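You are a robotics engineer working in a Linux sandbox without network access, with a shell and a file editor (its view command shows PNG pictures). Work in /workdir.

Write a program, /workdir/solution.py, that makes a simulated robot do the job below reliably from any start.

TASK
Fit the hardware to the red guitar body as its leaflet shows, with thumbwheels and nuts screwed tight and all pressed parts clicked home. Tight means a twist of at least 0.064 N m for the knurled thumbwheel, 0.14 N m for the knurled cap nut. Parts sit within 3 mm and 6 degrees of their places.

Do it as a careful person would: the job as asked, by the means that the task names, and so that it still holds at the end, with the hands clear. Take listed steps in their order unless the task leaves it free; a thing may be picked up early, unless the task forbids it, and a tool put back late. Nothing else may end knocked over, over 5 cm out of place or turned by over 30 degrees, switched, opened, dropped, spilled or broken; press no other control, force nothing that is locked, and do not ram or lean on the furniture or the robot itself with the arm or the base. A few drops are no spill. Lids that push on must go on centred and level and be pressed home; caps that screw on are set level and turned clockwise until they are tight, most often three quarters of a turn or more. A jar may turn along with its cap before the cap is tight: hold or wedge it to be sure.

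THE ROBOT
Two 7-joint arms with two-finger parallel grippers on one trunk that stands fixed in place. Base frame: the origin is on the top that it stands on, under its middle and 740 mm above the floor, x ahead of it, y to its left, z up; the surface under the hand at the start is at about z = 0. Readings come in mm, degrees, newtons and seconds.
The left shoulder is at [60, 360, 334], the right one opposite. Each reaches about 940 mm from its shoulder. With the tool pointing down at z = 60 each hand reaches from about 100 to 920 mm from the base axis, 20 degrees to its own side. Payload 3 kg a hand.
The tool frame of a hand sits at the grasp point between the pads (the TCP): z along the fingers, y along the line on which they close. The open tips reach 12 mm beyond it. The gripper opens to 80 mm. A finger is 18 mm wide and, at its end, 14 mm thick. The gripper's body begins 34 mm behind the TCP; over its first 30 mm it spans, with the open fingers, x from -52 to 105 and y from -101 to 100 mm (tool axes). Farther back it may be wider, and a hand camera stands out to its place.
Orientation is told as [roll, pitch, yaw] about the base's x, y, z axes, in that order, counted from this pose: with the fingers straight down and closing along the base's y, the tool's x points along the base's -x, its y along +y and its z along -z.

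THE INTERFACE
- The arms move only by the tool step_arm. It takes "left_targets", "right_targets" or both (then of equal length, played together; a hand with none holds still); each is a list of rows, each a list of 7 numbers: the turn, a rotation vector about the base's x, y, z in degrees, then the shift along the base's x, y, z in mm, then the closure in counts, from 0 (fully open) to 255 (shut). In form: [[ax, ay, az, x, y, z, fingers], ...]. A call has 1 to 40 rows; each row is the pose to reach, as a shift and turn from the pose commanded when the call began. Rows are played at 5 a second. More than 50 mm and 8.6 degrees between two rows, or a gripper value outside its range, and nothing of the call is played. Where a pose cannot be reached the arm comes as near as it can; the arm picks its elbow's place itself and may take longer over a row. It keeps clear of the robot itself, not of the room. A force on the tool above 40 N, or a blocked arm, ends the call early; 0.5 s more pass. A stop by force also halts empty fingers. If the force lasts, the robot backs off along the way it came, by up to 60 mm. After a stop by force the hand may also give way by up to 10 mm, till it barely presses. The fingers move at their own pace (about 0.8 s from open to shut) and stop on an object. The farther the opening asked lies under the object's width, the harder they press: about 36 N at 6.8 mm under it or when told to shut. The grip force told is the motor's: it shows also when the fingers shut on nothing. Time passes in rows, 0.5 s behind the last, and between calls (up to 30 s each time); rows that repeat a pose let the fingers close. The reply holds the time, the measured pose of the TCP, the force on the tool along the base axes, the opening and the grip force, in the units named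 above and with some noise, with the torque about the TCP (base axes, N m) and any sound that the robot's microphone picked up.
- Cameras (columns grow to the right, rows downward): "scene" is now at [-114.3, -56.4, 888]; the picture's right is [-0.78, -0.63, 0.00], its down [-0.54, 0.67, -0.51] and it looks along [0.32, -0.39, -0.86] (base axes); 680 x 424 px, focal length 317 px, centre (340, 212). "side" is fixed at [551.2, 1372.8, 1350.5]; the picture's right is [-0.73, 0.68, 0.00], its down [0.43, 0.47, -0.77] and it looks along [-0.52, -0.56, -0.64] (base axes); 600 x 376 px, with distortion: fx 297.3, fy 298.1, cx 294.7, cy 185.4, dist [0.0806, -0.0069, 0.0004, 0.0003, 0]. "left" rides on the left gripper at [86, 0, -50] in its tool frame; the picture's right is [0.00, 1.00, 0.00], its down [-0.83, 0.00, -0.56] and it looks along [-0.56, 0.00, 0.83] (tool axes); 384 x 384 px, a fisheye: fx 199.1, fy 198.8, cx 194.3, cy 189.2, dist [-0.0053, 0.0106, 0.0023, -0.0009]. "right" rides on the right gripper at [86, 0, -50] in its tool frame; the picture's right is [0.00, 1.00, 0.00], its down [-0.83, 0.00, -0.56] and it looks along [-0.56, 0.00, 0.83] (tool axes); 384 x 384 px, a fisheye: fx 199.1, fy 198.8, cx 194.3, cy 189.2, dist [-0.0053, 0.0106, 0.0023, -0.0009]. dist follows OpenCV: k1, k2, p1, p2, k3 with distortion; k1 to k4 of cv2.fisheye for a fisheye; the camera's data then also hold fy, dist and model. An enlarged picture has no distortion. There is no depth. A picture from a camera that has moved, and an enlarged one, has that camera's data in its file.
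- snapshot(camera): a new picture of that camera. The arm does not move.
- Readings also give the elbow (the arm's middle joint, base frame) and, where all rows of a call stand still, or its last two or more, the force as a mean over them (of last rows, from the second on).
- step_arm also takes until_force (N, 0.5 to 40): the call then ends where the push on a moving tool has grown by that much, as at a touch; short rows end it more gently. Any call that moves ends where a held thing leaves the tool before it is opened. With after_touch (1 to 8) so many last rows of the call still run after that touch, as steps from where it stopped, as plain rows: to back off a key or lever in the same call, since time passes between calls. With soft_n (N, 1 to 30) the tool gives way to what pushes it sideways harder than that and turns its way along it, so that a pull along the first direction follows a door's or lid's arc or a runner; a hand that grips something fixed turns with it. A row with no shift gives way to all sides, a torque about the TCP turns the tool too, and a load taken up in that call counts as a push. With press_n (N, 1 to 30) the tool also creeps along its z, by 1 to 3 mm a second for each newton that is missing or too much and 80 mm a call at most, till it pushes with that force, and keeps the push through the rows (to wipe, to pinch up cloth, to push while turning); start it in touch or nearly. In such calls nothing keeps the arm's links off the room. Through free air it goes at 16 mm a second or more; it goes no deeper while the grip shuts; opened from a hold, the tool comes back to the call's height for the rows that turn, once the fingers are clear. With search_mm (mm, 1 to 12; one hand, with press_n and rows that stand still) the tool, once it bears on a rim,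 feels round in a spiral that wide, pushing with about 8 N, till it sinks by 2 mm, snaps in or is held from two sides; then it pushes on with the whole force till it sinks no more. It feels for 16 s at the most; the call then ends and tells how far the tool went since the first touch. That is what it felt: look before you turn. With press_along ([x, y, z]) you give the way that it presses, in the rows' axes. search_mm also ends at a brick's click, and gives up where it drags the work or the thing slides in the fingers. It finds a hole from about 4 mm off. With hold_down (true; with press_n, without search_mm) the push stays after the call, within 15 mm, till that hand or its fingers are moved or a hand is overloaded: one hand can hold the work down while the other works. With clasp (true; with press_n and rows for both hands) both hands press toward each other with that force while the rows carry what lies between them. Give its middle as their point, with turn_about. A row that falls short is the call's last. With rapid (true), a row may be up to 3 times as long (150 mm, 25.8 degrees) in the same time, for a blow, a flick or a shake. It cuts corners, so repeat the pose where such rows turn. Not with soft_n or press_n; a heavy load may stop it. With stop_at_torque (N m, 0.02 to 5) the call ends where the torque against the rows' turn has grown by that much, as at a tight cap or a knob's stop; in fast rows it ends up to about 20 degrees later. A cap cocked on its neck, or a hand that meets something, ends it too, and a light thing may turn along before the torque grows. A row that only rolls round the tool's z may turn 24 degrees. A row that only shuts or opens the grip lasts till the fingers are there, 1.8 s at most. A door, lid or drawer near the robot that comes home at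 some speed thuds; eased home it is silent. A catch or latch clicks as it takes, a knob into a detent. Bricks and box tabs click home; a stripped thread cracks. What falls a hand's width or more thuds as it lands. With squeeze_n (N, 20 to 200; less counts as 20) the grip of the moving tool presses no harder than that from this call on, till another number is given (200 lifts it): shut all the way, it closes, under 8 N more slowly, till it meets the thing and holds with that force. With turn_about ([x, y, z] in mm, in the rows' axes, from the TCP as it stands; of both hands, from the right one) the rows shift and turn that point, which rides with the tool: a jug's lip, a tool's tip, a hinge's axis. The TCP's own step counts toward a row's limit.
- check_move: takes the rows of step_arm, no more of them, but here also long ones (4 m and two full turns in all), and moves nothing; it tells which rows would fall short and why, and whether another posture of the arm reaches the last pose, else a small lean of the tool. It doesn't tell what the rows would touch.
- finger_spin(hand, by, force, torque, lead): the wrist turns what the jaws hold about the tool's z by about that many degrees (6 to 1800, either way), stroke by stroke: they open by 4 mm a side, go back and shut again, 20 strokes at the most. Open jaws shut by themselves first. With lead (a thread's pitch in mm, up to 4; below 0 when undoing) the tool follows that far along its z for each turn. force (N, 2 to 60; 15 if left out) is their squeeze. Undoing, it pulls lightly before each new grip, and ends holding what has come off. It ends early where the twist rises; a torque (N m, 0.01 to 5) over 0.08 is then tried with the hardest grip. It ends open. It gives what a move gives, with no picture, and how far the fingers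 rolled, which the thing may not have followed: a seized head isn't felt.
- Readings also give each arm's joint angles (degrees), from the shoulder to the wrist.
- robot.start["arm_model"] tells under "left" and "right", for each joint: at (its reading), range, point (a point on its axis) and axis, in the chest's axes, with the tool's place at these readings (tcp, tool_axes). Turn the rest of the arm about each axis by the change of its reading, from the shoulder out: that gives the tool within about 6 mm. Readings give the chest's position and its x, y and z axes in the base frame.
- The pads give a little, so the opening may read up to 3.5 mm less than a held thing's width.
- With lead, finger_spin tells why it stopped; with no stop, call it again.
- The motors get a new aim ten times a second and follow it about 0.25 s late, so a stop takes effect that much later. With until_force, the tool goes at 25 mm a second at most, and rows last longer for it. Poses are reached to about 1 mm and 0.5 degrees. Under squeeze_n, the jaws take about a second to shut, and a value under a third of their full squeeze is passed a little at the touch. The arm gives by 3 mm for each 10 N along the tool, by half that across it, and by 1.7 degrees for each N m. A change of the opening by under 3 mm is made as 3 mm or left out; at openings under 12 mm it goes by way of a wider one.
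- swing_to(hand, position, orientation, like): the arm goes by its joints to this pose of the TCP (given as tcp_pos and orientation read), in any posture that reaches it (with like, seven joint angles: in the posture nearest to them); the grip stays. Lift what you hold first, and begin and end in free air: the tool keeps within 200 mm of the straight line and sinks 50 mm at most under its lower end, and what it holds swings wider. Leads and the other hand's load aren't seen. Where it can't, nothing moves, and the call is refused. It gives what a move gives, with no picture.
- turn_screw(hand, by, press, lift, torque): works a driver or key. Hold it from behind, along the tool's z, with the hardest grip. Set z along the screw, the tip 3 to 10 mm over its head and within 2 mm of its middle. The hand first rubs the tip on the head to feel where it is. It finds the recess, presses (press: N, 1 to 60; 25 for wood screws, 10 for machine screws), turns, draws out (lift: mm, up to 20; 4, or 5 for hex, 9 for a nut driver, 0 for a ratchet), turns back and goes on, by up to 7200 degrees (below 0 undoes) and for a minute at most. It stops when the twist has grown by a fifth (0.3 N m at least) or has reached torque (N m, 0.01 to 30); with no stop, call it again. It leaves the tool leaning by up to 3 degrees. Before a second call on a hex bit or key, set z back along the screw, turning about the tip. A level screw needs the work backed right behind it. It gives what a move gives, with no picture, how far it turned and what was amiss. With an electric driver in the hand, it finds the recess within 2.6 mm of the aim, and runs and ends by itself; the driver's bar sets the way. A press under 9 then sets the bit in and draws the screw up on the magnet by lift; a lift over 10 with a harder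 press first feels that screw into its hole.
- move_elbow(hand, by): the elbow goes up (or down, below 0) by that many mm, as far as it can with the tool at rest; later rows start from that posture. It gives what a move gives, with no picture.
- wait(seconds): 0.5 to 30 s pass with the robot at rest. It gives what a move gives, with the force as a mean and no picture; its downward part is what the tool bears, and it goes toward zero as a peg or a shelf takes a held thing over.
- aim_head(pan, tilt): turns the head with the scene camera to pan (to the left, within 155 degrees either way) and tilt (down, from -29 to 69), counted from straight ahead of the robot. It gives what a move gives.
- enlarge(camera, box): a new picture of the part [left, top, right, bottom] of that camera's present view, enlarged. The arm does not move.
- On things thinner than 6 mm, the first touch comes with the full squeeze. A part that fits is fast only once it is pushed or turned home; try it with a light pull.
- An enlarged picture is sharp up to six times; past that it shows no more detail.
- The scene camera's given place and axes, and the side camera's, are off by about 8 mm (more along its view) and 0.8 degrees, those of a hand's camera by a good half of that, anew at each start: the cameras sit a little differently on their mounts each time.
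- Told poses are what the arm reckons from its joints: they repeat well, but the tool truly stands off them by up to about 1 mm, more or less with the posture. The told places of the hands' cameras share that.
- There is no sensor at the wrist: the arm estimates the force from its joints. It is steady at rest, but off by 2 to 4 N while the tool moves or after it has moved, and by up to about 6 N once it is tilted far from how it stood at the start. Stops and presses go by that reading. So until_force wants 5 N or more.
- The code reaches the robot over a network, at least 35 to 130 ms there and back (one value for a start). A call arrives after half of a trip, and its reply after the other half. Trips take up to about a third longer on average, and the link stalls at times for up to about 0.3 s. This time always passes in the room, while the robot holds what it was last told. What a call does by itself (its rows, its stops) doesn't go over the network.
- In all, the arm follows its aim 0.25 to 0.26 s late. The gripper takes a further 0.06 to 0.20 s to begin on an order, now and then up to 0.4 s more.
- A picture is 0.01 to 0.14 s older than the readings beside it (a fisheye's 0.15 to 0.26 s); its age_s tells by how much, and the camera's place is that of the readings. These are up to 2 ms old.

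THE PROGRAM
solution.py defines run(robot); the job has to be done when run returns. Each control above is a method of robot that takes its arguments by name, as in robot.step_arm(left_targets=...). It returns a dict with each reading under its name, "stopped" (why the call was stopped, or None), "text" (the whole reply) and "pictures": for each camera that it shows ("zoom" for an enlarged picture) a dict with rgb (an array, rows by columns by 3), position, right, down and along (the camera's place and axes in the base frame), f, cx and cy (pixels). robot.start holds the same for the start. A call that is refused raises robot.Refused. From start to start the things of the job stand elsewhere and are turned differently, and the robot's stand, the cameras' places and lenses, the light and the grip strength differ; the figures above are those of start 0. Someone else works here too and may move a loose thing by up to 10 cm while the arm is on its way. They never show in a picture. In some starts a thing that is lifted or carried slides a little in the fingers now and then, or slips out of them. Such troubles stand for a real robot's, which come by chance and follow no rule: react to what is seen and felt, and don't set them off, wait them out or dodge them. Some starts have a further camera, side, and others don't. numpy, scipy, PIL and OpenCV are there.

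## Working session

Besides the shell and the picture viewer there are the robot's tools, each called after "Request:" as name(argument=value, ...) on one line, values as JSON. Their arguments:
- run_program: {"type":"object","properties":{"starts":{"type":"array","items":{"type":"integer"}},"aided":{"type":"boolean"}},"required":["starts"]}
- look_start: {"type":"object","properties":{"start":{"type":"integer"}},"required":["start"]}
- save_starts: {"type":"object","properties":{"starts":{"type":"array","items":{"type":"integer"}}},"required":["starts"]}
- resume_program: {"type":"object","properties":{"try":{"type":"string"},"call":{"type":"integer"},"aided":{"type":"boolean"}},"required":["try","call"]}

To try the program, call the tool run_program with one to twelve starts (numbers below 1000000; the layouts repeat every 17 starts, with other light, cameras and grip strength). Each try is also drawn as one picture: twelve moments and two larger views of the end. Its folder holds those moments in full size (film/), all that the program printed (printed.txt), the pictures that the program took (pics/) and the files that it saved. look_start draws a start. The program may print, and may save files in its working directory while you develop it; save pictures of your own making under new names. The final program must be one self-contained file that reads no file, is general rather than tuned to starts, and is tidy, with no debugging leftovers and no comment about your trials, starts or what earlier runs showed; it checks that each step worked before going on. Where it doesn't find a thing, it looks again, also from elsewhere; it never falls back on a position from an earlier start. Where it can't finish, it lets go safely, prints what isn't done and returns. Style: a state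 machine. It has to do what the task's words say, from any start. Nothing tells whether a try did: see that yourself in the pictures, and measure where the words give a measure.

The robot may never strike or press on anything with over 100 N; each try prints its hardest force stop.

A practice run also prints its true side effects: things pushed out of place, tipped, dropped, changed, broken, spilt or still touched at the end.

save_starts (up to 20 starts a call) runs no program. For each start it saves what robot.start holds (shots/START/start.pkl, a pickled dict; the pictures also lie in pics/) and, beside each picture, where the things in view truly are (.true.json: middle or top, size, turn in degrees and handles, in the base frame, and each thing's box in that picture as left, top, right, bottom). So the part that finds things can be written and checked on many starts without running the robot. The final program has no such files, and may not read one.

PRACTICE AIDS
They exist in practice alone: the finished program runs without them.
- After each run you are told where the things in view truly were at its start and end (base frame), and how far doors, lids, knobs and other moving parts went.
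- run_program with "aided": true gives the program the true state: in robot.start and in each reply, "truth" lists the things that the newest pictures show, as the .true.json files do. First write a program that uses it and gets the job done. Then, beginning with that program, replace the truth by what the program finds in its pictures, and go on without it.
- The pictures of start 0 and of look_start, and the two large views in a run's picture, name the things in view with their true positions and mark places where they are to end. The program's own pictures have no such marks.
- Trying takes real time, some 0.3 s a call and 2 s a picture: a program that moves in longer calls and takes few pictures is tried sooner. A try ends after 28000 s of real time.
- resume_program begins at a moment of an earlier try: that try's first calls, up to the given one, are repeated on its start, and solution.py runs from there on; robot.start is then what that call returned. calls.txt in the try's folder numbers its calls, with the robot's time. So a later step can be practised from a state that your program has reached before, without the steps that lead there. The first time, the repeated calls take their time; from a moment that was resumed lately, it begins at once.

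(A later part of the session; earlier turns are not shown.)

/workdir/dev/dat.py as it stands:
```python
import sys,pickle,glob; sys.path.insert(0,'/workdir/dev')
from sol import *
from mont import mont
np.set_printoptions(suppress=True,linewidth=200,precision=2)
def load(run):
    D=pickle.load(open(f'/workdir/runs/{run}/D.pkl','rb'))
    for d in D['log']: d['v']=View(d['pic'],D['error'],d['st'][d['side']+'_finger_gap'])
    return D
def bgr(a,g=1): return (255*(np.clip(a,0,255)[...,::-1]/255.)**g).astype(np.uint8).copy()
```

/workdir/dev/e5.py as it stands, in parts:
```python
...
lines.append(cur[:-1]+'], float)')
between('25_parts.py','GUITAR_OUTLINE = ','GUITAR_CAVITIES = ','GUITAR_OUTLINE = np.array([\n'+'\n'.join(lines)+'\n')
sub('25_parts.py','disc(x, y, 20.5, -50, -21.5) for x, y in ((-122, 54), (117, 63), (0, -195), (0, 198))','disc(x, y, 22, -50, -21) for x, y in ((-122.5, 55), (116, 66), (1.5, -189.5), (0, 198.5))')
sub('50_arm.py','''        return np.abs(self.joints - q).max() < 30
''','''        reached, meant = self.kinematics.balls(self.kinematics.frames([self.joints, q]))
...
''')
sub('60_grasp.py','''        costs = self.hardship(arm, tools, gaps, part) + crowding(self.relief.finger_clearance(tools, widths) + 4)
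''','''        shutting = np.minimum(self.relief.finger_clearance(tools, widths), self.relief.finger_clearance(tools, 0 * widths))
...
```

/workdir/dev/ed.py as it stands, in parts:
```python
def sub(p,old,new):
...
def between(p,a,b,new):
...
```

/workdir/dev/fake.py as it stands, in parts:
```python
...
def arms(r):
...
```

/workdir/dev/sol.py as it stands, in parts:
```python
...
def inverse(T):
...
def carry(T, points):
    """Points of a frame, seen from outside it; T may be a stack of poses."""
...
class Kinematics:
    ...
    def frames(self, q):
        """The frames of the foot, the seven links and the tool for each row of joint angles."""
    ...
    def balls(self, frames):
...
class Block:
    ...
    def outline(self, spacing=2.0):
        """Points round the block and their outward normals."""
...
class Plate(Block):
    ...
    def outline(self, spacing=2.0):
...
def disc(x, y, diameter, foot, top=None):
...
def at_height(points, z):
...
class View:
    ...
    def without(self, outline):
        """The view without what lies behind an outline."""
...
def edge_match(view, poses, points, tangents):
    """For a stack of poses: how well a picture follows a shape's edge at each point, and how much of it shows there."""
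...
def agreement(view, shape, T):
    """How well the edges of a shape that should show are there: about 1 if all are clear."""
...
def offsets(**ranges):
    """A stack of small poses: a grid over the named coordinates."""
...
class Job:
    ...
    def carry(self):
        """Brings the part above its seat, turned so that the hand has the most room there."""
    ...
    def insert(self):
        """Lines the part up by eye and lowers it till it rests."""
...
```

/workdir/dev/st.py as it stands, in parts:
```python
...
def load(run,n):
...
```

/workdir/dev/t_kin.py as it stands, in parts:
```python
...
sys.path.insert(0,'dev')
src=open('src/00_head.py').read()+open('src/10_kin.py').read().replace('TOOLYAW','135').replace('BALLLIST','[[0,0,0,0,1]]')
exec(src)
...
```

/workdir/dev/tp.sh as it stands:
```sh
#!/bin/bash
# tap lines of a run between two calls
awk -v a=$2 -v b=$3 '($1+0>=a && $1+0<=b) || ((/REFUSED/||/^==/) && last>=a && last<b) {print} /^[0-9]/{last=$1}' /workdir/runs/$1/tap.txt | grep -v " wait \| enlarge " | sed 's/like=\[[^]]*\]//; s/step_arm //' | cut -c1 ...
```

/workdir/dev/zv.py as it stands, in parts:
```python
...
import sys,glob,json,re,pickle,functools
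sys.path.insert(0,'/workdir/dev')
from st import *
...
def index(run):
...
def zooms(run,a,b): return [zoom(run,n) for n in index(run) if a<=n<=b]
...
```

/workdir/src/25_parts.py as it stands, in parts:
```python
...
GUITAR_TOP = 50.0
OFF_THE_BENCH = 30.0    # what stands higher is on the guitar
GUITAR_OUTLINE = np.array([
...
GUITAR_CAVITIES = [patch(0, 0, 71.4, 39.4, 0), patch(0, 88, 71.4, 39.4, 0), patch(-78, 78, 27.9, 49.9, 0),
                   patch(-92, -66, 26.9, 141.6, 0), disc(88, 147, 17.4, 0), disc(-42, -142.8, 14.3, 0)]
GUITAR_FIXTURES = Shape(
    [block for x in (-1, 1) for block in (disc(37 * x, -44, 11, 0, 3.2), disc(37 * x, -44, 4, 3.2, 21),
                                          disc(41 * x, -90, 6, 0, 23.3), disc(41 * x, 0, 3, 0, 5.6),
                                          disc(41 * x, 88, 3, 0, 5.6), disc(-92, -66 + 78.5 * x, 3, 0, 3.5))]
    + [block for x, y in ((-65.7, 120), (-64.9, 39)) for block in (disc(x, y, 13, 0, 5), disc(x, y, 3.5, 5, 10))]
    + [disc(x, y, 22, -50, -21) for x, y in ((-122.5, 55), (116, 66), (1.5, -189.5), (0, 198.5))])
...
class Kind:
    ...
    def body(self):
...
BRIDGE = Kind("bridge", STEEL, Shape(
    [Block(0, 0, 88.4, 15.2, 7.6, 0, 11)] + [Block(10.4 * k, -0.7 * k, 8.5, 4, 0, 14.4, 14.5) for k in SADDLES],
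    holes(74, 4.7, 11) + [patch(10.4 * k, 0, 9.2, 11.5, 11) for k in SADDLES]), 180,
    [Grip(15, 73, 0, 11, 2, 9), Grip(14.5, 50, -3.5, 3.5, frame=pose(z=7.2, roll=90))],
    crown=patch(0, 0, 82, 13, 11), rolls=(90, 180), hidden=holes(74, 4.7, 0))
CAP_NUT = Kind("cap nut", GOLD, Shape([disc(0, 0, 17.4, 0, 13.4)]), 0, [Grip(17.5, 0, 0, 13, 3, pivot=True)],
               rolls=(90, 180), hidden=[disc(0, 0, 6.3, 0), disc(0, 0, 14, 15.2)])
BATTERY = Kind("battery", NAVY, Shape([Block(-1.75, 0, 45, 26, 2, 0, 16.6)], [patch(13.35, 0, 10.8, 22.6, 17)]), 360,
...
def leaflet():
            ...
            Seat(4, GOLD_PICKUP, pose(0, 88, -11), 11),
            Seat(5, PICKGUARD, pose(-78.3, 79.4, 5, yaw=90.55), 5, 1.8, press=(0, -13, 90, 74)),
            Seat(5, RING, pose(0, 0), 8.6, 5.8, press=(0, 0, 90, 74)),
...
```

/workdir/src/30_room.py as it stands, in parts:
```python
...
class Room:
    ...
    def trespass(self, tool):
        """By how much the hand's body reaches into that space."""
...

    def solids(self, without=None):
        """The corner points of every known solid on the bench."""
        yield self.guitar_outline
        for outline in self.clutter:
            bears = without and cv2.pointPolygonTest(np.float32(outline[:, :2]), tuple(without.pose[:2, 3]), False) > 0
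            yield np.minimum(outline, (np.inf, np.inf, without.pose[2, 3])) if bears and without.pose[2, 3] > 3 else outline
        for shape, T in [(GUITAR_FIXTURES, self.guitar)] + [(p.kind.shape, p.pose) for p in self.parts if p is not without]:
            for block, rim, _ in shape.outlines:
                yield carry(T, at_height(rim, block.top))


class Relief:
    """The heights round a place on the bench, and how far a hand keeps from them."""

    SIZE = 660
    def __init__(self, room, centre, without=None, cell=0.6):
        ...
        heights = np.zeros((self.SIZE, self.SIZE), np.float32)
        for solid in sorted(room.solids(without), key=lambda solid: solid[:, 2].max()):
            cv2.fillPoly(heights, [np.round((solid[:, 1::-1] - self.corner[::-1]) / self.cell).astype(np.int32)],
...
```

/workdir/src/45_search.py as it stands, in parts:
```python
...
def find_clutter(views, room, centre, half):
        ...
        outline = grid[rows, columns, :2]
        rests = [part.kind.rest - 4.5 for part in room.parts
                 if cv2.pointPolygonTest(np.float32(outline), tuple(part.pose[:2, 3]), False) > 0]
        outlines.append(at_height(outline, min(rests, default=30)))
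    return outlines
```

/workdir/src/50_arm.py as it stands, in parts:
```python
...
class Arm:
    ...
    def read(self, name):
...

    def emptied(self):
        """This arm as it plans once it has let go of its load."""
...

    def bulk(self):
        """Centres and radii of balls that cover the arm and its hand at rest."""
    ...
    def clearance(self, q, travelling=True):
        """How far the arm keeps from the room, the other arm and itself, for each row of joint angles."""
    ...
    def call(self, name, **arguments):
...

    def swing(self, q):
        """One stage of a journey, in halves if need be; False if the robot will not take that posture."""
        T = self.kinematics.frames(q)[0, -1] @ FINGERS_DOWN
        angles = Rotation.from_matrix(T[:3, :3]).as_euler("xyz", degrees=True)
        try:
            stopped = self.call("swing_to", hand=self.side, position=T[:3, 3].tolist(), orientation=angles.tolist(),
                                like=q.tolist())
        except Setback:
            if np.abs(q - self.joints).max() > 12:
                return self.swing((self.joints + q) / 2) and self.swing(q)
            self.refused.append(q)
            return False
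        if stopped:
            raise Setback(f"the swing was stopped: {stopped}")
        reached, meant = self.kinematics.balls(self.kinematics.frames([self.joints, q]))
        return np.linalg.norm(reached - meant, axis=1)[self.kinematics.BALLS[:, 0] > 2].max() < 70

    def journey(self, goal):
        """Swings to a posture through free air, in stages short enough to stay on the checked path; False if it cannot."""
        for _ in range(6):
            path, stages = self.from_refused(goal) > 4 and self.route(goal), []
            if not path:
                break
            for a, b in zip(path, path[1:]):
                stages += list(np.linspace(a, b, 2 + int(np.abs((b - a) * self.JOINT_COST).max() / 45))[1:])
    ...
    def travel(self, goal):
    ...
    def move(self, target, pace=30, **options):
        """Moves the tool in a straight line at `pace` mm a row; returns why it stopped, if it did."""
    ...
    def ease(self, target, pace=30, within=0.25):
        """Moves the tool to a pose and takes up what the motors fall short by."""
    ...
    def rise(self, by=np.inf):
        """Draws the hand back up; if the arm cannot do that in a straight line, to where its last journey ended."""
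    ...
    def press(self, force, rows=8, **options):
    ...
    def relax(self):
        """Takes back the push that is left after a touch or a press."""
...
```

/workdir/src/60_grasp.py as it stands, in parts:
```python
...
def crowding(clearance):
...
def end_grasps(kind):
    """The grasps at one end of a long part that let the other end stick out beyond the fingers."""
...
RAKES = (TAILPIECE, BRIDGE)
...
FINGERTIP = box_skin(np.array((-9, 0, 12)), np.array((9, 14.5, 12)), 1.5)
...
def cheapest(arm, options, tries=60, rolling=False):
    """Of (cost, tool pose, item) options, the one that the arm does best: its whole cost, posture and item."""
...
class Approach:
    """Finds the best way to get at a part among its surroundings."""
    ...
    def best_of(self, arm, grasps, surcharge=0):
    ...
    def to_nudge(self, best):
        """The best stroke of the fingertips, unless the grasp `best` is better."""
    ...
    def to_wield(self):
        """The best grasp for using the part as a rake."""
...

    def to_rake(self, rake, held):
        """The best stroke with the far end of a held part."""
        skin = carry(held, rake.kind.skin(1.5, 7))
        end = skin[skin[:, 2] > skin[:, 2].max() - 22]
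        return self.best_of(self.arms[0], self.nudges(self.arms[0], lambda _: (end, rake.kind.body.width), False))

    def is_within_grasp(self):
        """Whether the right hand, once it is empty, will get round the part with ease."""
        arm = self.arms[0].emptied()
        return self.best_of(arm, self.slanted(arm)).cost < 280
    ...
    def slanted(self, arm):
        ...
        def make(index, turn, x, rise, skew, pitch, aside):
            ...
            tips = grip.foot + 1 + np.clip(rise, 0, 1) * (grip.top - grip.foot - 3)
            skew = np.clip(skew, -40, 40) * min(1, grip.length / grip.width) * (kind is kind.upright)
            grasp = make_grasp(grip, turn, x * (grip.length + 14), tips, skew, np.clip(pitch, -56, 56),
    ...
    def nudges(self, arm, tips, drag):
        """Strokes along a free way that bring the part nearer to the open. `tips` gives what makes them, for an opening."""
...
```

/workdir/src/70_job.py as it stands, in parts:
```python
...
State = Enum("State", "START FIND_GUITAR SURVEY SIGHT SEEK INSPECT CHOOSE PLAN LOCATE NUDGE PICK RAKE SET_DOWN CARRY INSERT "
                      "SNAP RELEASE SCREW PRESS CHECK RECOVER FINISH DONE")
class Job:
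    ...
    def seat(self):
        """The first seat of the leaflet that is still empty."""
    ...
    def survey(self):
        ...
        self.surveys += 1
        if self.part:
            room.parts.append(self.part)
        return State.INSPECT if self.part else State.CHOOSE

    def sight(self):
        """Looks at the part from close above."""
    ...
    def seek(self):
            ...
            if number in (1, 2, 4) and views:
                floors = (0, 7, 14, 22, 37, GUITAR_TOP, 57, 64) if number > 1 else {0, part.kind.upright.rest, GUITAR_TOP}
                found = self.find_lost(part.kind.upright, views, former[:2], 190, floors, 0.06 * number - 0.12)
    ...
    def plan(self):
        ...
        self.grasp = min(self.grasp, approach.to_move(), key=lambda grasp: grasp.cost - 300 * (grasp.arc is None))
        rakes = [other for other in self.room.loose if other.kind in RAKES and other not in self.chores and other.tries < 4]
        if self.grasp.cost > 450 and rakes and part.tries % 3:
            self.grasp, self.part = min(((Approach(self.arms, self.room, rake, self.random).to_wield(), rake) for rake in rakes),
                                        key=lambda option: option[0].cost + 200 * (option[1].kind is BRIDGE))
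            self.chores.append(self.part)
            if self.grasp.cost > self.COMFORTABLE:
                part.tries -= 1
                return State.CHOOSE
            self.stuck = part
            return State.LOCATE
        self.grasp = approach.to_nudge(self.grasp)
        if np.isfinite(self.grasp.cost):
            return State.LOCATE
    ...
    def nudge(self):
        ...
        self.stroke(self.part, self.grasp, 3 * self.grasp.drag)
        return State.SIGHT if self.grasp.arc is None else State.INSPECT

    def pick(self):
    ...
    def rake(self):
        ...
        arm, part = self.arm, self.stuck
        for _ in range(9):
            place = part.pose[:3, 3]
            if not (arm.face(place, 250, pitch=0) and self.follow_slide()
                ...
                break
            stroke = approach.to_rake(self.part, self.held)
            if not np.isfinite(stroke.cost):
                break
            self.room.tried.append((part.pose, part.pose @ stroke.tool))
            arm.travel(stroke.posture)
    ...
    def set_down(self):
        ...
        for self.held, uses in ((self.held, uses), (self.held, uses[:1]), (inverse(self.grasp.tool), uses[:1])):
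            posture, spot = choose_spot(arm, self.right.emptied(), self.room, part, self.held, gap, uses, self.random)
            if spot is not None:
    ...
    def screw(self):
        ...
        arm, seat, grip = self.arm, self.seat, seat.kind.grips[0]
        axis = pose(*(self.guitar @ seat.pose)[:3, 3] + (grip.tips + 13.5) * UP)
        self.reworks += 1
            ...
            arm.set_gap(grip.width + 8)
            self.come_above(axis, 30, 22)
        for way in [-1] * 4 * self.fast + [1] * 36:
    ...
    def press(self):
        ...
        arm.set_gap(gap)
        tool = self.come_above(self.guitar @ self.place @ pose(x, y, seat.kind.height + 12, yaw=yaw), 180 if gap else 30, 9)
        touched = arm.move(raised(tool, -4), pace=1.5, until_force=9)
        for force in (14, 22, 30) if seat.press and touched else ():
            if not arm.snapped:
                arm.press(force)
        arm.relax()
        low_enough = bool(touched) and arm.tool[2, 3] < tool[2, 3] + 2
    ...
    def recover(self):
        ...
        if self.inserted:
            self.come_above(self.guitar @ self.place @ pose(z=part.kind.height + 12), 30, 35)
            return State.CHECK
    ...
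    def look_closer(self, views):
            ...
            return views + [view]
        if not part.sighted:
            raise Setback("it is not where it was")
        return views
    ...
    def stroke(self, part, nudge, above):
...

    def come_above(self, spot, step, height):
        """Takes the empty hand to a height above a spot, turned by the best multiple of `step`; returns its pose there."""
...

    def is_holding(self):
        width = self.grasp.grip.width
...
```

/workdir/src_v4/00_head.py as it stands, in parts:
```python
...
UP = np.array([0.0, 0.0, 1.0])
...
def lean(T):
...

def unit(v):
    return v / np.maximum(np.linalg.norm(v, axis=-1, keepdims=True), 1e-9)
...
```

```bash
cd /workdir; dev/tp.sh 037_start208 1350 1395 210; dev/tp.sh 037_start208 1922 1944 190; sed -n '/^  \[1345/,/^  \[1395/p' runs/037_start208/log.txt | cut -c1-150; dev/tp.sh 037_start216 0 9999 190 | grep -B12 -A3 "press_n=27" | head -50
```

```text
1352 2426s right=7x[0.0, 0.0, 0.0, 0.0, 0.0, 92.5, 255.0] -> [453.4, -130.5, 115.7] F[-0.6, 0.5, -0.5] gap47.7 q[2, 10, 26, 146, -10, 26, -70] 
== CARRY
1353 2428s swing_to  -> [506.1, -198.0, 167.6] F[-0.7, 0.6, -0.7] gap47.7 q[-26, 2, 40, 150, -56, 9, -34] 
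   REFUSED swing_to : it found no way there; nothing moved
1354 2430s swing_to  -> [490.8, -230.2, 171.3] F[-0.4, 0.4, -0.1] gap47.7 q[-28, -1, 35, 153, -80, 2, -14] 
1355 2431s swing_to  -> [444.0, -270.9, 153.3] F[-0.4, 1.7, 0.1] gap47.7 q[-62, -4, 60, 155, -103, -6, 5] 
   REFUSED swing_to : it found no way there; nothing moved
1356 2433s swing_to  -> [373.5, -321.9, 130.5] F[0.3, 1.8, 0.3] gap47.7 q[-82, -9, 72, 159, -122, -16, 18] 
1357 2434s swing_to  -> [277.4, -385.5, 115.9] F[0.0, 1.9, 0.7] gap47.7 q[-102, -13, 85, 160, -147, -25, 40] 
== INSERT
1359 2436s right=2x[-0.1, 9.5, 0.0, -22.1, 2.1, -32.6, 255.0] -> [256.2, -383.5, 83.0] F[-0.7, 0.8, 0.8] gap47.7 q[-128, -23, 112, 159, -138, -28, 31] 
1361 2438s right=1x[-0.0, 0.2, -0.2, -0.5, 0.3, 0.2, 255.0] -> [255.3, -382.8, 83.1] F[-0.5, 1.0, 1.0] gap47.7 q[-128, -23, 111, 159, -138, -28, 31] 
1365 2441s right=1x[0.0, 0.2, -0.0, 0.3, -0.4, -8.5, 255.0] -> [255.4, -383.8, 75.1] F[0.0, 0.9, 2.0] gap47.7 q[-132, -24, 115, 159, -135, -28, 28] 
1367 2442s right=1x[-0.1, -0.2, 0.2, 0.3, 0.4, -0.3, 255.0] -> [255.8, -382.8, 74.8] F[0.7, 0.5, 1.8] gap47.7 q[-131, -24, 115, 159, -135, -28, 28] 
1369 2444s right=1x[-0.1, -0.2, 0.2, -0.2, -0.4, -0.3, 255.0] -> [255.7, -384.3, 74.8] F[0.6, 0.8, 1.2] gap47.7 q[-131, -24, 114, 159, -136, -27, 28] 
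1371 2446s right=1x[0.2, 0.2, 0.2, -0.1, 1.1, -0.2, 255.0] -> [255.7, -382.8, 74.7] F[0.4, 0.1, 1.0] gap47.7 q[-131, -24, 115, 159, -135, -28, 28] 
1372 2448s right=4x[-0.1, -0.2, -0.3, -0.1, -0.4, -5.7, 255.0] until_force=9 -> [255.7, -383.5, 69.4] F[-0.9, -0.3, 4.4] gap47.7 q[-133, -24, 116, 159, -134, -26, 27] 
== RELEASE
1374 2450s right=1x[0, 0, 0, 0, 0, 0, 89] -> [255.6, -383.2, 68.7] F[-0.7, 1.5, 2.7] gap51.6 q[-133, -25, 116, 159, -134, -26, 26] 
== PRESS
1375 2451s right=4x[0.0, 0.0, 0.0, 0.0, 0.0, 56.1, 89.0] -> [255.9, -383.0, 124.9] F[-1.2, 1.0, -0.3] gap51.7 q[-111, -16, 98, 157, -155, -33, 51] 
1376 2452s right=1x[0, 0, 0, 0, 0, 0, 19] -> [255.8, -383.0, 124.8] F[-0.8, 1.2, 0.1] gap73.7 q[-111, -16, 98, 157, -155, -33, 51] 
1377 2454s swing_to  -> [383.9, -341.5, 145.6] F[-2.0, 0.6, 0.4] gap73.7 q[-94, -26, 95, 144, -150, -28, 18] 
1378 2456s swing_to  -> [280.5, -366.4, 115.6] F[0.6, 0.9, 0.3] gap73.7 q[-100, -10, 89, 159, -153, -24, -36] 
1380 2458s right=2x[-0.2, -0.0, 0.1, -15.8, -0.3, -36.4, 19.0] -> [264.8, -366.9, 79.7] F[0.4, 2.8, 1.6] gap73.7 q[-125, -11, 111, 163, -141, -16, -53] 
1382 2460s right=1x[0.6, -0.0, 0.1, 0.1, -0.2, -0.6, 19.0] -> [264.8, -366.8, 78.7] F[0.1, 2.9, 0.8] gap73.7 q[-128, -11, 113, 164, -139, -16, -56] 
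1384 2463s right=9x[-0.1, -0.0, 0.1, 0.2, 0.0, -12.5, 19.0] until_force=9 -> [265.3, -367.3, 72.4] F[0.8, 2.6, 2.8] gap73.6 q[-134, -12, 117, 164, -135, -15, -61] stopped in row 7: the force on the tool changed
1385 2465s right=8x[0, 0, 0, 0, 0, 0, 19] press_n=14 -> [266.2, -367.5, 72.4] F[1.5, 0.5, 9.8] gap73.5 q[-134, -12, 117, 164, -135, -15, -61] 
1386 2466s right=8x[0, 0, 0, 0, 0, 0, 19] press_n=22 -> [267.4, -367.6, 72.5] F[-1.3, 2.4, 0.3] gap73.7 q[-133, -12, 116, 164, -135, -15, -61] stopped in row 3: the force on the tool passed its limit at 41 N (t
1387 2467s right=8x[0, 0, 0, 0, 0, 0, 19] press_n=30 -> [267.1, -367.8, 72.2] F[0.5, 1.7, 1.2] gap73.6 q[-134, -12, 117, 164, -134, -15, -61] stopped in row 3: the force on the tool passed its limit at 44 N (th
== CHECK
1389 2470s right=3x[0.0, 0.0, 0.0, 0.0, 0.0, 35.0, 19.0] -> [267.2, -367.7, 106.8] F[-1.0, 2.1, -0.2] gap73.7 q[-100, -10, 88, 162, -152, -21, -38] 
1390 2471s right=1x[0, 0, 0, 0, 0, 0, 32] -> [267.1, -367.7, 106.8] F[-1.1, 2.0, -0.6] gap69.7 q[-100, -10, 88, 161, -152, -21, -38] 
1394 2474s right=1x[0.0, 0.0, 0.0, 0.0, 0.0, 9.2, 32.0] -> [267.2, -367.5, 116.3] F[-0.5, 1.3, 0.0] gap69.7 q[-90, -12, 78, 162, -150, -24, -41] 
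== PRESS
1395 2475s right=1x[0, 0, 0, 0, 0, 0, 19] -> [267.2, -367.5, 116.3] F[-0.6, 1.1, 0.3] gap73.7 q[-90, -12, 78, 162, -150, -23, -41] 
1922 3168s swing_to  -> [242.2, -799.2, 263.0] F[-0.3, 1.2, -0.7] gap43.2 q[-42, -10, -19, 143, -40, 46, -10] 
1923 3169s swing_to  -> [307.8, -778.6, 244.9] F[0.7, 0.1, -0.3] gap43.2 q[-17, -12, -42, 148, -78, 28, -30] 
1924 3171s swing_to  -> [487.7, -773.6, 336.0] F[1.1, 1.5, -2.8] gap43.2 q[-27, 0, -28, 133, -74, -7, -36] 
   REFUSED swing_to : it found no way there; nothing moved
1925 3173s swing_to  -> [474.9, -688.1, 252.8] F[-0.2, -0.3, 0.2] gap43.2 q[-18, 3, -34, 138, -97, -12, -42] 
1926 3174s swing_to  -> [425.4, -607.1, 184.3] F[-0.7, -0.2, -1.0] gap43.2 q[5, 6, -55, 143, -116, -17, -51] 
1927 3176s swing_to  -> [254.8, -512.7, 133.5] F[0.7, 0.4, -0.8] gap43.2 q[41, 10, -86, 153, -157, -28, -65] 
== INSERT
1929 3178s right=2x[-0.3, 0.0, 0.2, -17.2, 0.5, -41.9, 255.0] -> [237.3, -511.6, 92.3] F[0.0, 0.9, -0.7] gap43.2 q[16, 13, -66, 158, -146, -20, -82] 
1931 3180s right=1x[0.4, -0.0, 0.2, 0.4, -0.4, -0.7, 255.0] -> [238.5, -512.4, 91.1] F[-0.3, 1.1, 0.4] gap43.2 q[13, 13, -64, 157, -144, -21, -85] 
1935 3183s right=1x[0.2, -4.5, 1.2, -3.9, -0.4, -5.7, 255.0] -> [234.5, -512.0, 85.8] F[-0.9, 1.3, -1.4] gap43.2 q[-1, 8, -57, 161, -137, -16, -100] 
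1937 3185s right=1x[0.1, 0.0, 0.2, 0.2, -0.2, -0.2, 255.0] -> [234.4, -512.3, 85.4] F[-0.7, 0.5, -1.0] gap43.2 q[-1, 8, -57, 161, -137, -16, -100] 
1939 3187s right=1x[0.1, 0.0, -0.3, 0.2, -0.2, 0.0, 255.0] -> [235.0, -513.0, 85.2] F[-0.8, 0.6, -1.2] gap43.2 q[-1, 9, -57, 161, -137, -16, -100] 
1941 3189s right=1x[0.1, 0.0, 0.2, -0.6, 0.3, 0.2, 255.0] -> [234.4, -512.3, 85.0] F[-0.9, 0.4, -0.9] gap43.2 q[-1, 8, -57, 161, -137, -16, -100] 
1942 3190s right=12x[0.1, 0.0, 0.2, 0.1, -0.3, -17.6, 255.0] until_force=9 -> [234.6, -512.9, 83.3] F[-0.7, 0.8, 1.9] gap43.2 q[-3, 8, -56, 162, -136, -16, -102] stopped in row 3: the force 
1943 3200s right=5x[0, 0, 0, 0, 0, 0, 255] press_n=8 search_mm=4 -> [242.3, -511.2, 76.9] F[-0.8, 0.1, 3.2] gap43.0 q[-2, 12, -54, 160, -134, -17, -102] the right tool went since the first t
== RECOVER
1944 3201s right=4x[0.0, 0.0, 0.0, 0.0, 0.0, 57.8, 255.0] -> [242.2, -511.4, 134.9] F[-1.1, 0.0, -1.9] gap43.0 q[60, 6, -108, 156, -162, -26, -68] 
1223 2199s swing_to  -> [303.6, -34.1, 116.5] F[0.6, -0.5, -0.5] gap47.5 q[49, 2, 4, 155, 0, 23, -38] 
== INSERT
1225 2201s right=2x[0.1, -0.1, -0.2, 0.1, -0.6, -34.5, 255.0] -> [303.6, -34.6, 81.3] F[-0.7, -2.6, 0.8] gap47.5 q[53, 9, 0, 155, -1, 16, -38] 
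1229 2204s right=1x[-0.1, 0.4, 0.2, 0.3, 0.2, -9.4, 255.0] -> [304.1, -35.1, 71.8] F[-0.6, -1.9, 0.0] gap47.5 q[52, 11, 1, 154, 0, 15, -40] 
1231 2206s right=1x[-0.1, -0.2, -0.2, -0.4, 0.7, 0.4, 255.0] -> [304.2, -33.8, 72.8] F[0.8, -1.7, -1.9] gap47.5 q[52, 11, 1, 154, 0, 15, -40] 
1233 2208s right=1x[-0.1, -0.2, -0.2, -0.5, -0.5, -0.6, 255.0] -> [303.0, -34.9, 71.7] F[0.8, -0.9, -1.2] gap47.5 q[53, 11, 0, 154, 0, 16, -38] 
1235 2210s right=1x[0.4, -0.2, 0.3, 0.7, 0.5, 0.3, 255.0] -> [304.1, -34.6, 72.7] F[0.6, -0.6, -1.0] gap47.5 q[52, 11, 1, 154, 0, 15, -39] 
1236 2212s right=7x[-0.3, 0.2, -0.1, -0.4, 0.2, -10.0, 255.0] until_force=9 -> [303.5, -34.2, 68.2] F[0.2, -0.3, 0.8] gap47.5 q[53, 12, 0, 154, -1, 14, -38] stopped in row 5: the force on th
1237 2217s right=5x[0, 0, 0, 0, 0, 0, 255] press_n=8 search_mm=4 -> [304.1, -35.2, 66.0] F[-1.6, 0.3, 2.0] gap47.5 q[52, 12, 1, 154, -1, 14, -39] the right tool went since the first touch: [
== SNAP
1238 2219s right=8x[0, 0, 0, 0, 0, 0, 255] press_n=12 -> [304.2, -34.8, 65.9] F[-2.9, -2.8, 12.1] gap47.5 q[52, 12, 1, 154, -1, 14, -39] 
1239 2222s right=8x[0, 0, 0, 0, 0, 0, 255] press_n=20 -> [304.1, -34.8, 65.6] F[-4.1, -2.8, 19.5] gap47.5 q[51, 12, 2, 154, -1, 13, -39] 
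1240 2224s right=8x[0, 0, 0, 0, 0, 0, 255] press_n=27 -> [303.6, -34.8, 64.6] F[-6.3, -7.8, 27.2] gap47.5 q[51, 12, 2, 154, -1, 13, -39] heard: snap
== RELEASE
1242 2226s right=3x[0.0, 0.0, 0.0, 0.0, 0.0, 7.4, 255.0] -> [303.6, -34.7, 64.7] F[-1.1, -0.8, 4.8] gap47.5 q[52, 12, 1, 154, -1, 13, -39] 
1243 2228s right=1x[0, 0, 0, 0, 0, 0, 89] -> [303.8, -35.2, 63.6] F[0.4, -0.8, 2.4] gap52.5 q[52, 12, 1, 154, -1, 13, -39] 
--
== INSERT
1483 2518s right=2x[0.0, 0.1, 0.1, 0.2, -0.1, -42.2, 255.0] -> [288.7, -162.7, 91.8] F[-0.2, -2.9, 0.4] gap43.0 q[-29, -26, 89, 168, 65, 28, -3] 
1485 2520s right=1x[0.0, 0.1, 0.1, -0.7, -0.4, 0.2, 255.0] -> [286.8, -163.9, 91.8] F[1.0, -0.6, 0.3] gap43.0 q[-29, -26, 88, 168, 65, 29, -3] 
1487 2522s right=1x[-0.0, -0.2, -0.2, 0.9, 0.8, 0.3, 255.0] -> [288.0, -163.0, 92.5] F[-0.2, -0.6, -0.1] gap43.0 q[-29, -26, 88, 168, 65, 29, -3] 
1491 2525s right=1x[-0.0, -0.2, -0.2, -0.1, -0.1, -9.4, 255.0] -> [288.0, -163.2, 83.2] F[2.3, -1.8, 0.8] gap43.0 q[-34, -24, 94, 167, 66, 25, -4] 
1493 2527s right=1x[0.1, 0.3, 0.2, -0.2, -0.0, -0.0, 255.0] -> [288.1, -163.2, 82.7] F[0.9, -1.3, 1.0] gap43.0 q[-35, -23, 94, 167, 66, 26, -4] 
1495 2529s right=1x[-0.0, -0.2, 0.3, -0.3, 0.1, 0.2, 255.0] -> [288.0, -163.2, 83.0] F[-0.2, -0.8, -0.2] gap43.0 q[-34, -23, 94, 167, 66, 26, -4] 
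1497 2531s right=1x[-0.0, -0.2, -0.2, -0.2, -0.0, -0.0, 255.0] -> [287.9, -163.1, 82.8] F[-0.6, -1.3, 0.7] gap43.0 q[-34, -23, 94, 167, 66, 25, -4] 
1498 2534s right=12x[0.1, 0.3, 0.3, -0.1, -0.0, -17.8, 255.0] until_force=9 -> [287.9, -162.6, 68.2] F[1.3, -1.5, 2.2] gap43.0 q[-45, -23, 105, 166, 71, 23, -8] stopped in row 12: the force 
== SNAP
1499 2536s right=8x[0, 0, 0, 0, 0, 0, 255] press_n=12 -> [288.0, -162.6, 68.1] F[-0.2, -1.8, 10.3] gap43.0 q[-45, -23, 105, 166, 71, 23, -8] 
1500 2538s right=8x[0, 0, 0, 0, 0, 0, 255] press_n=20 -> [288.1, -162.6, 68.0] F[0.8, -2.4, 15.8] gap43.0 q[-45, -23, 105, 166, 71, 23, -8] 
1501 2541s right=8x[0, 0, 0, 0, 0, 0, 255] press_n=27 -> [287.7, -163.2, 67.1] F[-2.3, -3.5, 25.4] gap43.0 q[-46, -22, 106, 166, 71, 23, -8] heard: snap
== RELEASE
1503 2543s right=3x[0.0, 0.0, 0.0, 0.0, 0.0, 7.0, 255.0] -> [287.7, -163.2, 67.1] F[6.7, -1.0, -6.5] gap43.0 q[-45, -23, 106, 166, 71, 23, -8] 
1504 2545s right=1x[0, 0, 0, 0, 0, 0, 104] -> [287.8, -163.2, 67.1] F[0.7, -1.1, -0.4] gap47.0 q[-45, -23, 106, 166, 71, 23, -8] 
```

```bash
cd /workdir; cat > dev/t40.py <<'E'
import sys; sys.path.insert(0,'/workdir/dev')
from zv import *
run='037_start216'; G=load(run,9999).room.guitar
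vs=zooms(run,0,31)
for c in GUITAR_CAVITIES[:4]:
    rim,nr=c.outline(2); tg=at_height(nr[:,::-1]*(-1,1),0); zs=np.arange(-40,-3,1.); tot=np.zeros(len(zs)); cnt=np.zeros(len(zs))
    for v in vs:
        eye=carry(inverse(G),v.eye); far=dot(eye[:2]-rim,nr)/eye[2]<-0.25
        if not far.any(): continue
        m,l=edge_match(v,G@offsets(z=zs),at_height(rim[far],0),tg[far]); tot+=(m*(l>0)).sum(1); cnt+=(l>0).sum(1)
    s=tot/cnt.clip(1); print(c.x,c.y,[(zs[k],round(s[k],2)) for k in np.argsort(-s)[:4]])
E
python3 dev/t40.py | sed 's/np.float64//g'
```

```text
0 0 [((-12.0), (0.93)), ((-13.0), (0.91)), ((-14.0), (0.75)), ((-11.0), (0.72))]
0 88 [((-13.0), (0.92)), ((-12.0), (0.89)), ((-14.0), (0.84)), ((-15.0), (0.74))]
-78 78 [((-17.0), (0.75)), ((-18.0), (0.74)), ((-16.0), (0.71)), ((-19.0), (0.71))]
-92 -66 [((-21.0), (0.78)), ((-22.0), (0.78)), ((-20.0), (0.75)), ((-23.0), (0.75))]
```

```bash
cd /workdir; cat > dev/e6.py <<'E'
import sys; sys.path.insert(0,'/workdir/dev')
from ed import *
sub('25_parts.py','OFF_THE_BENCH = 30.0    # what stands higher is on the guitar','OFF_THE_BENCH = 26.0    # what stands higher is on the guitar\nCAVITY_FLOORS = (38, 38, 33, 29)')
sub('25_parts.py','''               rolls=(90, 180), hidden=[disc(0, 0, 6.3, 0), disc(0, 0, 14, 15.2)])''','''               crown=disc(0, 0, 10, 15.2), rolls=(90, 180), hidden=[disc(0, 0, 6.3, 0), disc(0, 0, 14, 15.2)])''')
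sub('25_parts.py','press=(0, -13, 90, 74)','press=(0, -13, 90, 44)')
between('30_room.py','    def solids(','\n\nclass Relief','''    def solids(self, without=None):
        """The upper outlines of all that is known on the bench, in the order in which they cover one another."""
        outlines = []
        for outline in self.clutter:
            bears = without and without.pose[2, 3] > 3 and encloses(outline, without.pose)
            outlines.append(np.minimum(outline, (np.inf, np.inf, without.pose[2, 3])) if bears else outline)
        for shape, T in [(GUITAR_FIXTURES, self.guitar)] + [(p.kind.shape, p.pose) for p in self.parts if p is not without]:
            outlines += [carry(T, at_height(rim, block.top)) for block, rim, _ in shape.outlines]
        outlines.sort(key=lambda outline: outline[:, 2].max())
        lower = sum(outline[:, 2].max() < GUITAR_TOP for outline in outlines)
        cavities = [carry(self.guitar, at_height(cavity.outline()[0], floor - GUITAR_TOP))
                    for cavity, floor in zip(GUITAR_CAVITIES, CAVITY_FLOORS)]
        return outlines[:lower] + [self.guitar_outline] + cavities + outlines[lower:]
''')
sub('30_room.py','for solid in sorted(room.solids(without), key=lambda solid: solid[:, 2].max()):','for solid in room.solids(without):')
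sub('00_head.py','''def unit(v):''','''def encloses(outline, T):
    return cv2.pointPolygonTest(np.float32(outline[:, :2]), tuple(T[:2, 3]), False) > 0


def unit(v):''')
sub('45_search.py','''        rests = [part.kind.rest - 4.5 for part in room.parts
                 if cv2.pointPolygonTest(np.float32(outline), tuple(part.pose[:2, 3]), False) > 0]
''','''        rests = [part.kind.rest - 4.5 for part in room.parts if encloses(outline, part.pose)]
''')
between('50_arm.py','    def swing(self, q):','    def journey','''    def swing(self, q):
        """One stage of a journey; False if the robot will not take that posture.

        What the robot refuses is done in halves, and a last short piece in a straight line, which needs less room.
        """
        T = self.kinematics.frames(q)[0, -1]
        angles = Rotation.from_matrix((T @ FINGERS_DOWN)[:3, :3]).as_euler("xyz", degrees=True)
        try:
            stopped = self.call("swing_to", hand=self.side, position=T[:3, 3].tolist(), orientation=angles.tolist(),
                                like=q.tolist())
        except Setback:
            if np.abs(q - self.joints).max() > 12:
                return self.swing((self.joints + q) / 2) and self.swing(q)
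            stopped = self.move(T, pace=20)
        if stopped:
            raise Setback(f"the swing was stopped: {stopped}")
        reached, meant = self.kinematics.balls(self.kinematics.frames([self.joints, q]))
        off = np.linalg.norm(reached - meant, axis=1)[self.kinematics.BALLS[:, 0] > 2]
        if off.max() > 70 or off[-1] > 15:
            self.refused.append(q)
            return False
        return True

''')
between('50_arm.py','    def emptied(self):','    def bulk','''    def carrying(self, load=np.zeros((0, 3))):
        """This arm as it would plan with another load, or with none."""
        arm = copy.copy(self)
        arm.load = load
        return arm

''')
sub('60_grasp.py','self.arms[0].emptied()','self.arms[0].carrying()')
sub('70_job.py','self.right.emptied()','self.right.carrying()')
sub('60_grasp.py','* min(1, grip.length / grip.width) * (kind is kind.upright)','* (grip.length > grip.width and kind is kind.upright)')
between('60_grasp.py','    def to_rake(','    def is_within_grasp','''    def to_rake(self, rake, held):
        """The best stroke with the far end of a held part. Each try that has left the part where it is makes it dearer."""
        skin = carry(held, rake.skin(1.5, 7))
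        end, arm = skin[skin[:, 2] > skin[:, 2].max() - 22], self.arms[0].carrying(carry(held, rake.skin(8)))
        in_vain = sum(apart(place, self.part.pose) < 4 for place, _ in self.room.tried)
        return self.best_of(arm, self.nudges(arm, lambda _: (end, rake.body.width), False), 70 * in_vain)

''')
between('70_job.py','        rakes = [other for other in self.room.loose','        if np.isfinite(self.grasp.cost):','''        rakes = [other for other in self.room.loose if other.kind in RAKES and other not in self.chores and other.tries < 4]
        nudge = approach.to_nudge(self.grasp)
        if self.grasp.cost > 450 and rakes:
            grasp, rake = min(((Approach(self.arms, self.room, rake, self.random).to_wield(), rake) for rake in rakes),
                              key=lambda option: option[0].cost + 200 * (option[1].kind is BRIDGE))
            if approach.to_rake(rake.kind, inverse((grasp if grasp.grip else end_grasps(rake.kind)[0]).tool)).cost < nudge.cost:
                self.grasp, self.part, self.stuck = grasp, rake, part
                self.chores.append(rake)
                part.tries -= grasp.cost > self.COMFORTABLE
                return State.CHOOSE if grasp.cost > self.COMFORTABLE else State.LOCATE
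        self.grasp = nudge
''')
sub('70_job.py','''            stroke = approach.to_rake(self.part, self.held)
            if not np.isfinite(stroke.cost):
                break
''','''            stroke = approach.to_rake(self.part.kind, self.held)
            if stroke.cost > (900 if number else 1e4):
                break
''')
sub('70_job.py','''        for _ in range(9):
            place = part.pose[:3, 3]''','''        for number in range(9):
            place = part.pose[:3, 3]''')
sub('70_job.py','''        return State.SIGHT if self.grasp.arc is None else State.INSPECT
''','''        may_tip = self.grasp.arc is not None or (self.grasp.drag and not self.part.kind.upright.symmetry)
        return State.INSPECT if may_tip else State.SIGHT
''')
sub('70_job.py','''        if not part.sighted:
            raise Setback("it is not where it was")''','''        if not part.sighted or (views and agreement(view, kind.shape, T) < 0.12):
            raise Setback("it is not where it was")''')
sub('70_job.py','(0, 7, 14, 22, 37, GUITAR_TOP, 57, 64)','(0, 7, 14, 22, 30, 38, GUITAR_TOP, 57, 64)')
sub('70_job.py','''        if self.part:
            room.parts.append(self.part)
''','''        if self.part:
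            room.parts.append(self.part)
        else:
            room.decoys = []
''')
between('70_job.py','        tool = self.come_above(self.guitar @ self.place @ pose(x, y, seat.kind.height + 12','        touched = ','''        tool = self.come_above(self.guitar @ self.place @ pose(x, y, seat.kind.height, yaw=yaw), 180 if gap else 30, 9, 14)
''')
sub('70_job.py','''            if not arm.snapped:
                arm.press(force)
        arm.relax()''','''            if not arm.snapped:
                arm.press(force, press_along=[0, 0, -1])
        arm.relax()''')
sub('70_job.py','''axis = pose(*(self.guitar @ seat.pose)[:3, 3] + (grip.tips + 13.5) * UP)''','''axis = pose(*(self.guitar @ seat.pose)[:3, 3] + (grip.tips + 13.5) * UP)''')
sub('70_job.py','self.come_above(axis, 30, 22)','self.come_above(axis, 30, 10)')
sub('70_job.py','self.come_above(self.guitar @ self.place @ pose(z=part.kind.height + 12), 30, 35)','self.come_above(self.guitar @ self.place @ pose(z=part.kind.height), 30, 35)')
between('70_job.py','    def come_above(','    def is_holding','''    def come_above(self, spot, step, height, pitch=0):
        """Takes the fingertips to a height above a spot; returns the tool's pose with them at the spot.

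        The hand is turned by the best multiple of `step`, and leans by `pitch` if that suits the arm much better.
        """
        self.arm.rise()
        tools = np.array([spot @ pose(yaw=yaw, pitch=slant) @ pose(x=-9 * np.sign(slant), z=12) @ FINGERS_DOWN
                          for slant in {0, pitch, -pitch} for yaw in range(0, 360, step)])
        posture, best = self.best_at_seat(tools, self.arm.read("finger_gap"))
        if posture is None:
            raise Setback("the arm does not reach its seat")
        self.arm.travel(posture)
        self.arm.ease(raised(tools[best], height))
        return tools[best]

    def best_at_seat(self, tools, gap):
        """Which of a stack of tool poses has the most room and suits the arm: the posture above it, and its index."""
        costs = crowding(Relief(self.room, tools[0, :3, 3], self.part).clearance(raised(tools, 1), gap))
        options = [(cost + 4 * lean(tool @ FINGERS_DOWN), pose(2.5 * self.room.trespass(tool)) @ tool, k)
                   for k, (cost, tool) in enumerate(zip(costs, tools))]
        return cheapest(self.arm, options, rolling=self.seat.torque > 0)[1:]

''')
E
python3 dev/e6.py; python3 dev/build.py; cat > dev/t41.py <<'E'
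import sys; sys.path.insert(0,'/workdir/dev')
from st import *
import time
job=load('037_start208',1330); room=job.room; seat=job.seat; print(seat.kind.name); job.part=[p for p in room.loose if p.kind is seat.kind][0]
for s in job.seats[9:]:
    x,y,yaw,gap=s.press; spot=room.guitar@s.pose@pose(x,y,s.kind.height,yaw=yaw)
    tools=np.array([spot @ pose(yaw=yaw, pitch=slant) @ pose(x=-9 * np.sign(slant), z=12) @ FINGERS_DOWN for slant in {0,14,-14} for yaw in range(0,360,180 if gap else 30)])
    q,k=job.best_at_seat(tools,gap); print(s.kind.name,q.round(),lean(tools[k]@FINGERS_DOWN).round(),(carry(tools[k],FINGERTIP)[:,2].min()-spot[2,3]).round(1))
E
python3 dev/t41.py
```

```text
pickguard
pickguard [-84.  10.  91. 159. 154. -24.  31.] 0.0 0.0
pickup ring [  26.   13.  -51.  147. -158.  -27.   47.] 0.0 0.0
pickup ring [  51.   12.  -58.  149. -157.  -26.   63.] 0.0 0.0
toggle switch [  5.  -5.   4. 163.   1.  23.   9.] 0.0 0.0
output jack [-41.  -6.  -3. 162.  -6.  38.  -9.] 14.0 0.0
control panel [  34.   11.  -81.  155. -155.  -26.  -69.] 0.0 0.0
switch cap [  6.  -7.   4. 163.   1.  24.   9.] 0.0 0.0
knob [   7.   11.  -63.  148. -158.  -28.  -15.] 0.0 0.0
knob [-14.   3. -10. 156. 148. -26. -55.] 14.0 0.0
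knob [  5.   1. -21. 159. 149. -27. -47.] 14.0 0.0
knob [ 51. -11. -72. 160. 155. -25.  63.] 0.0 0.0
```

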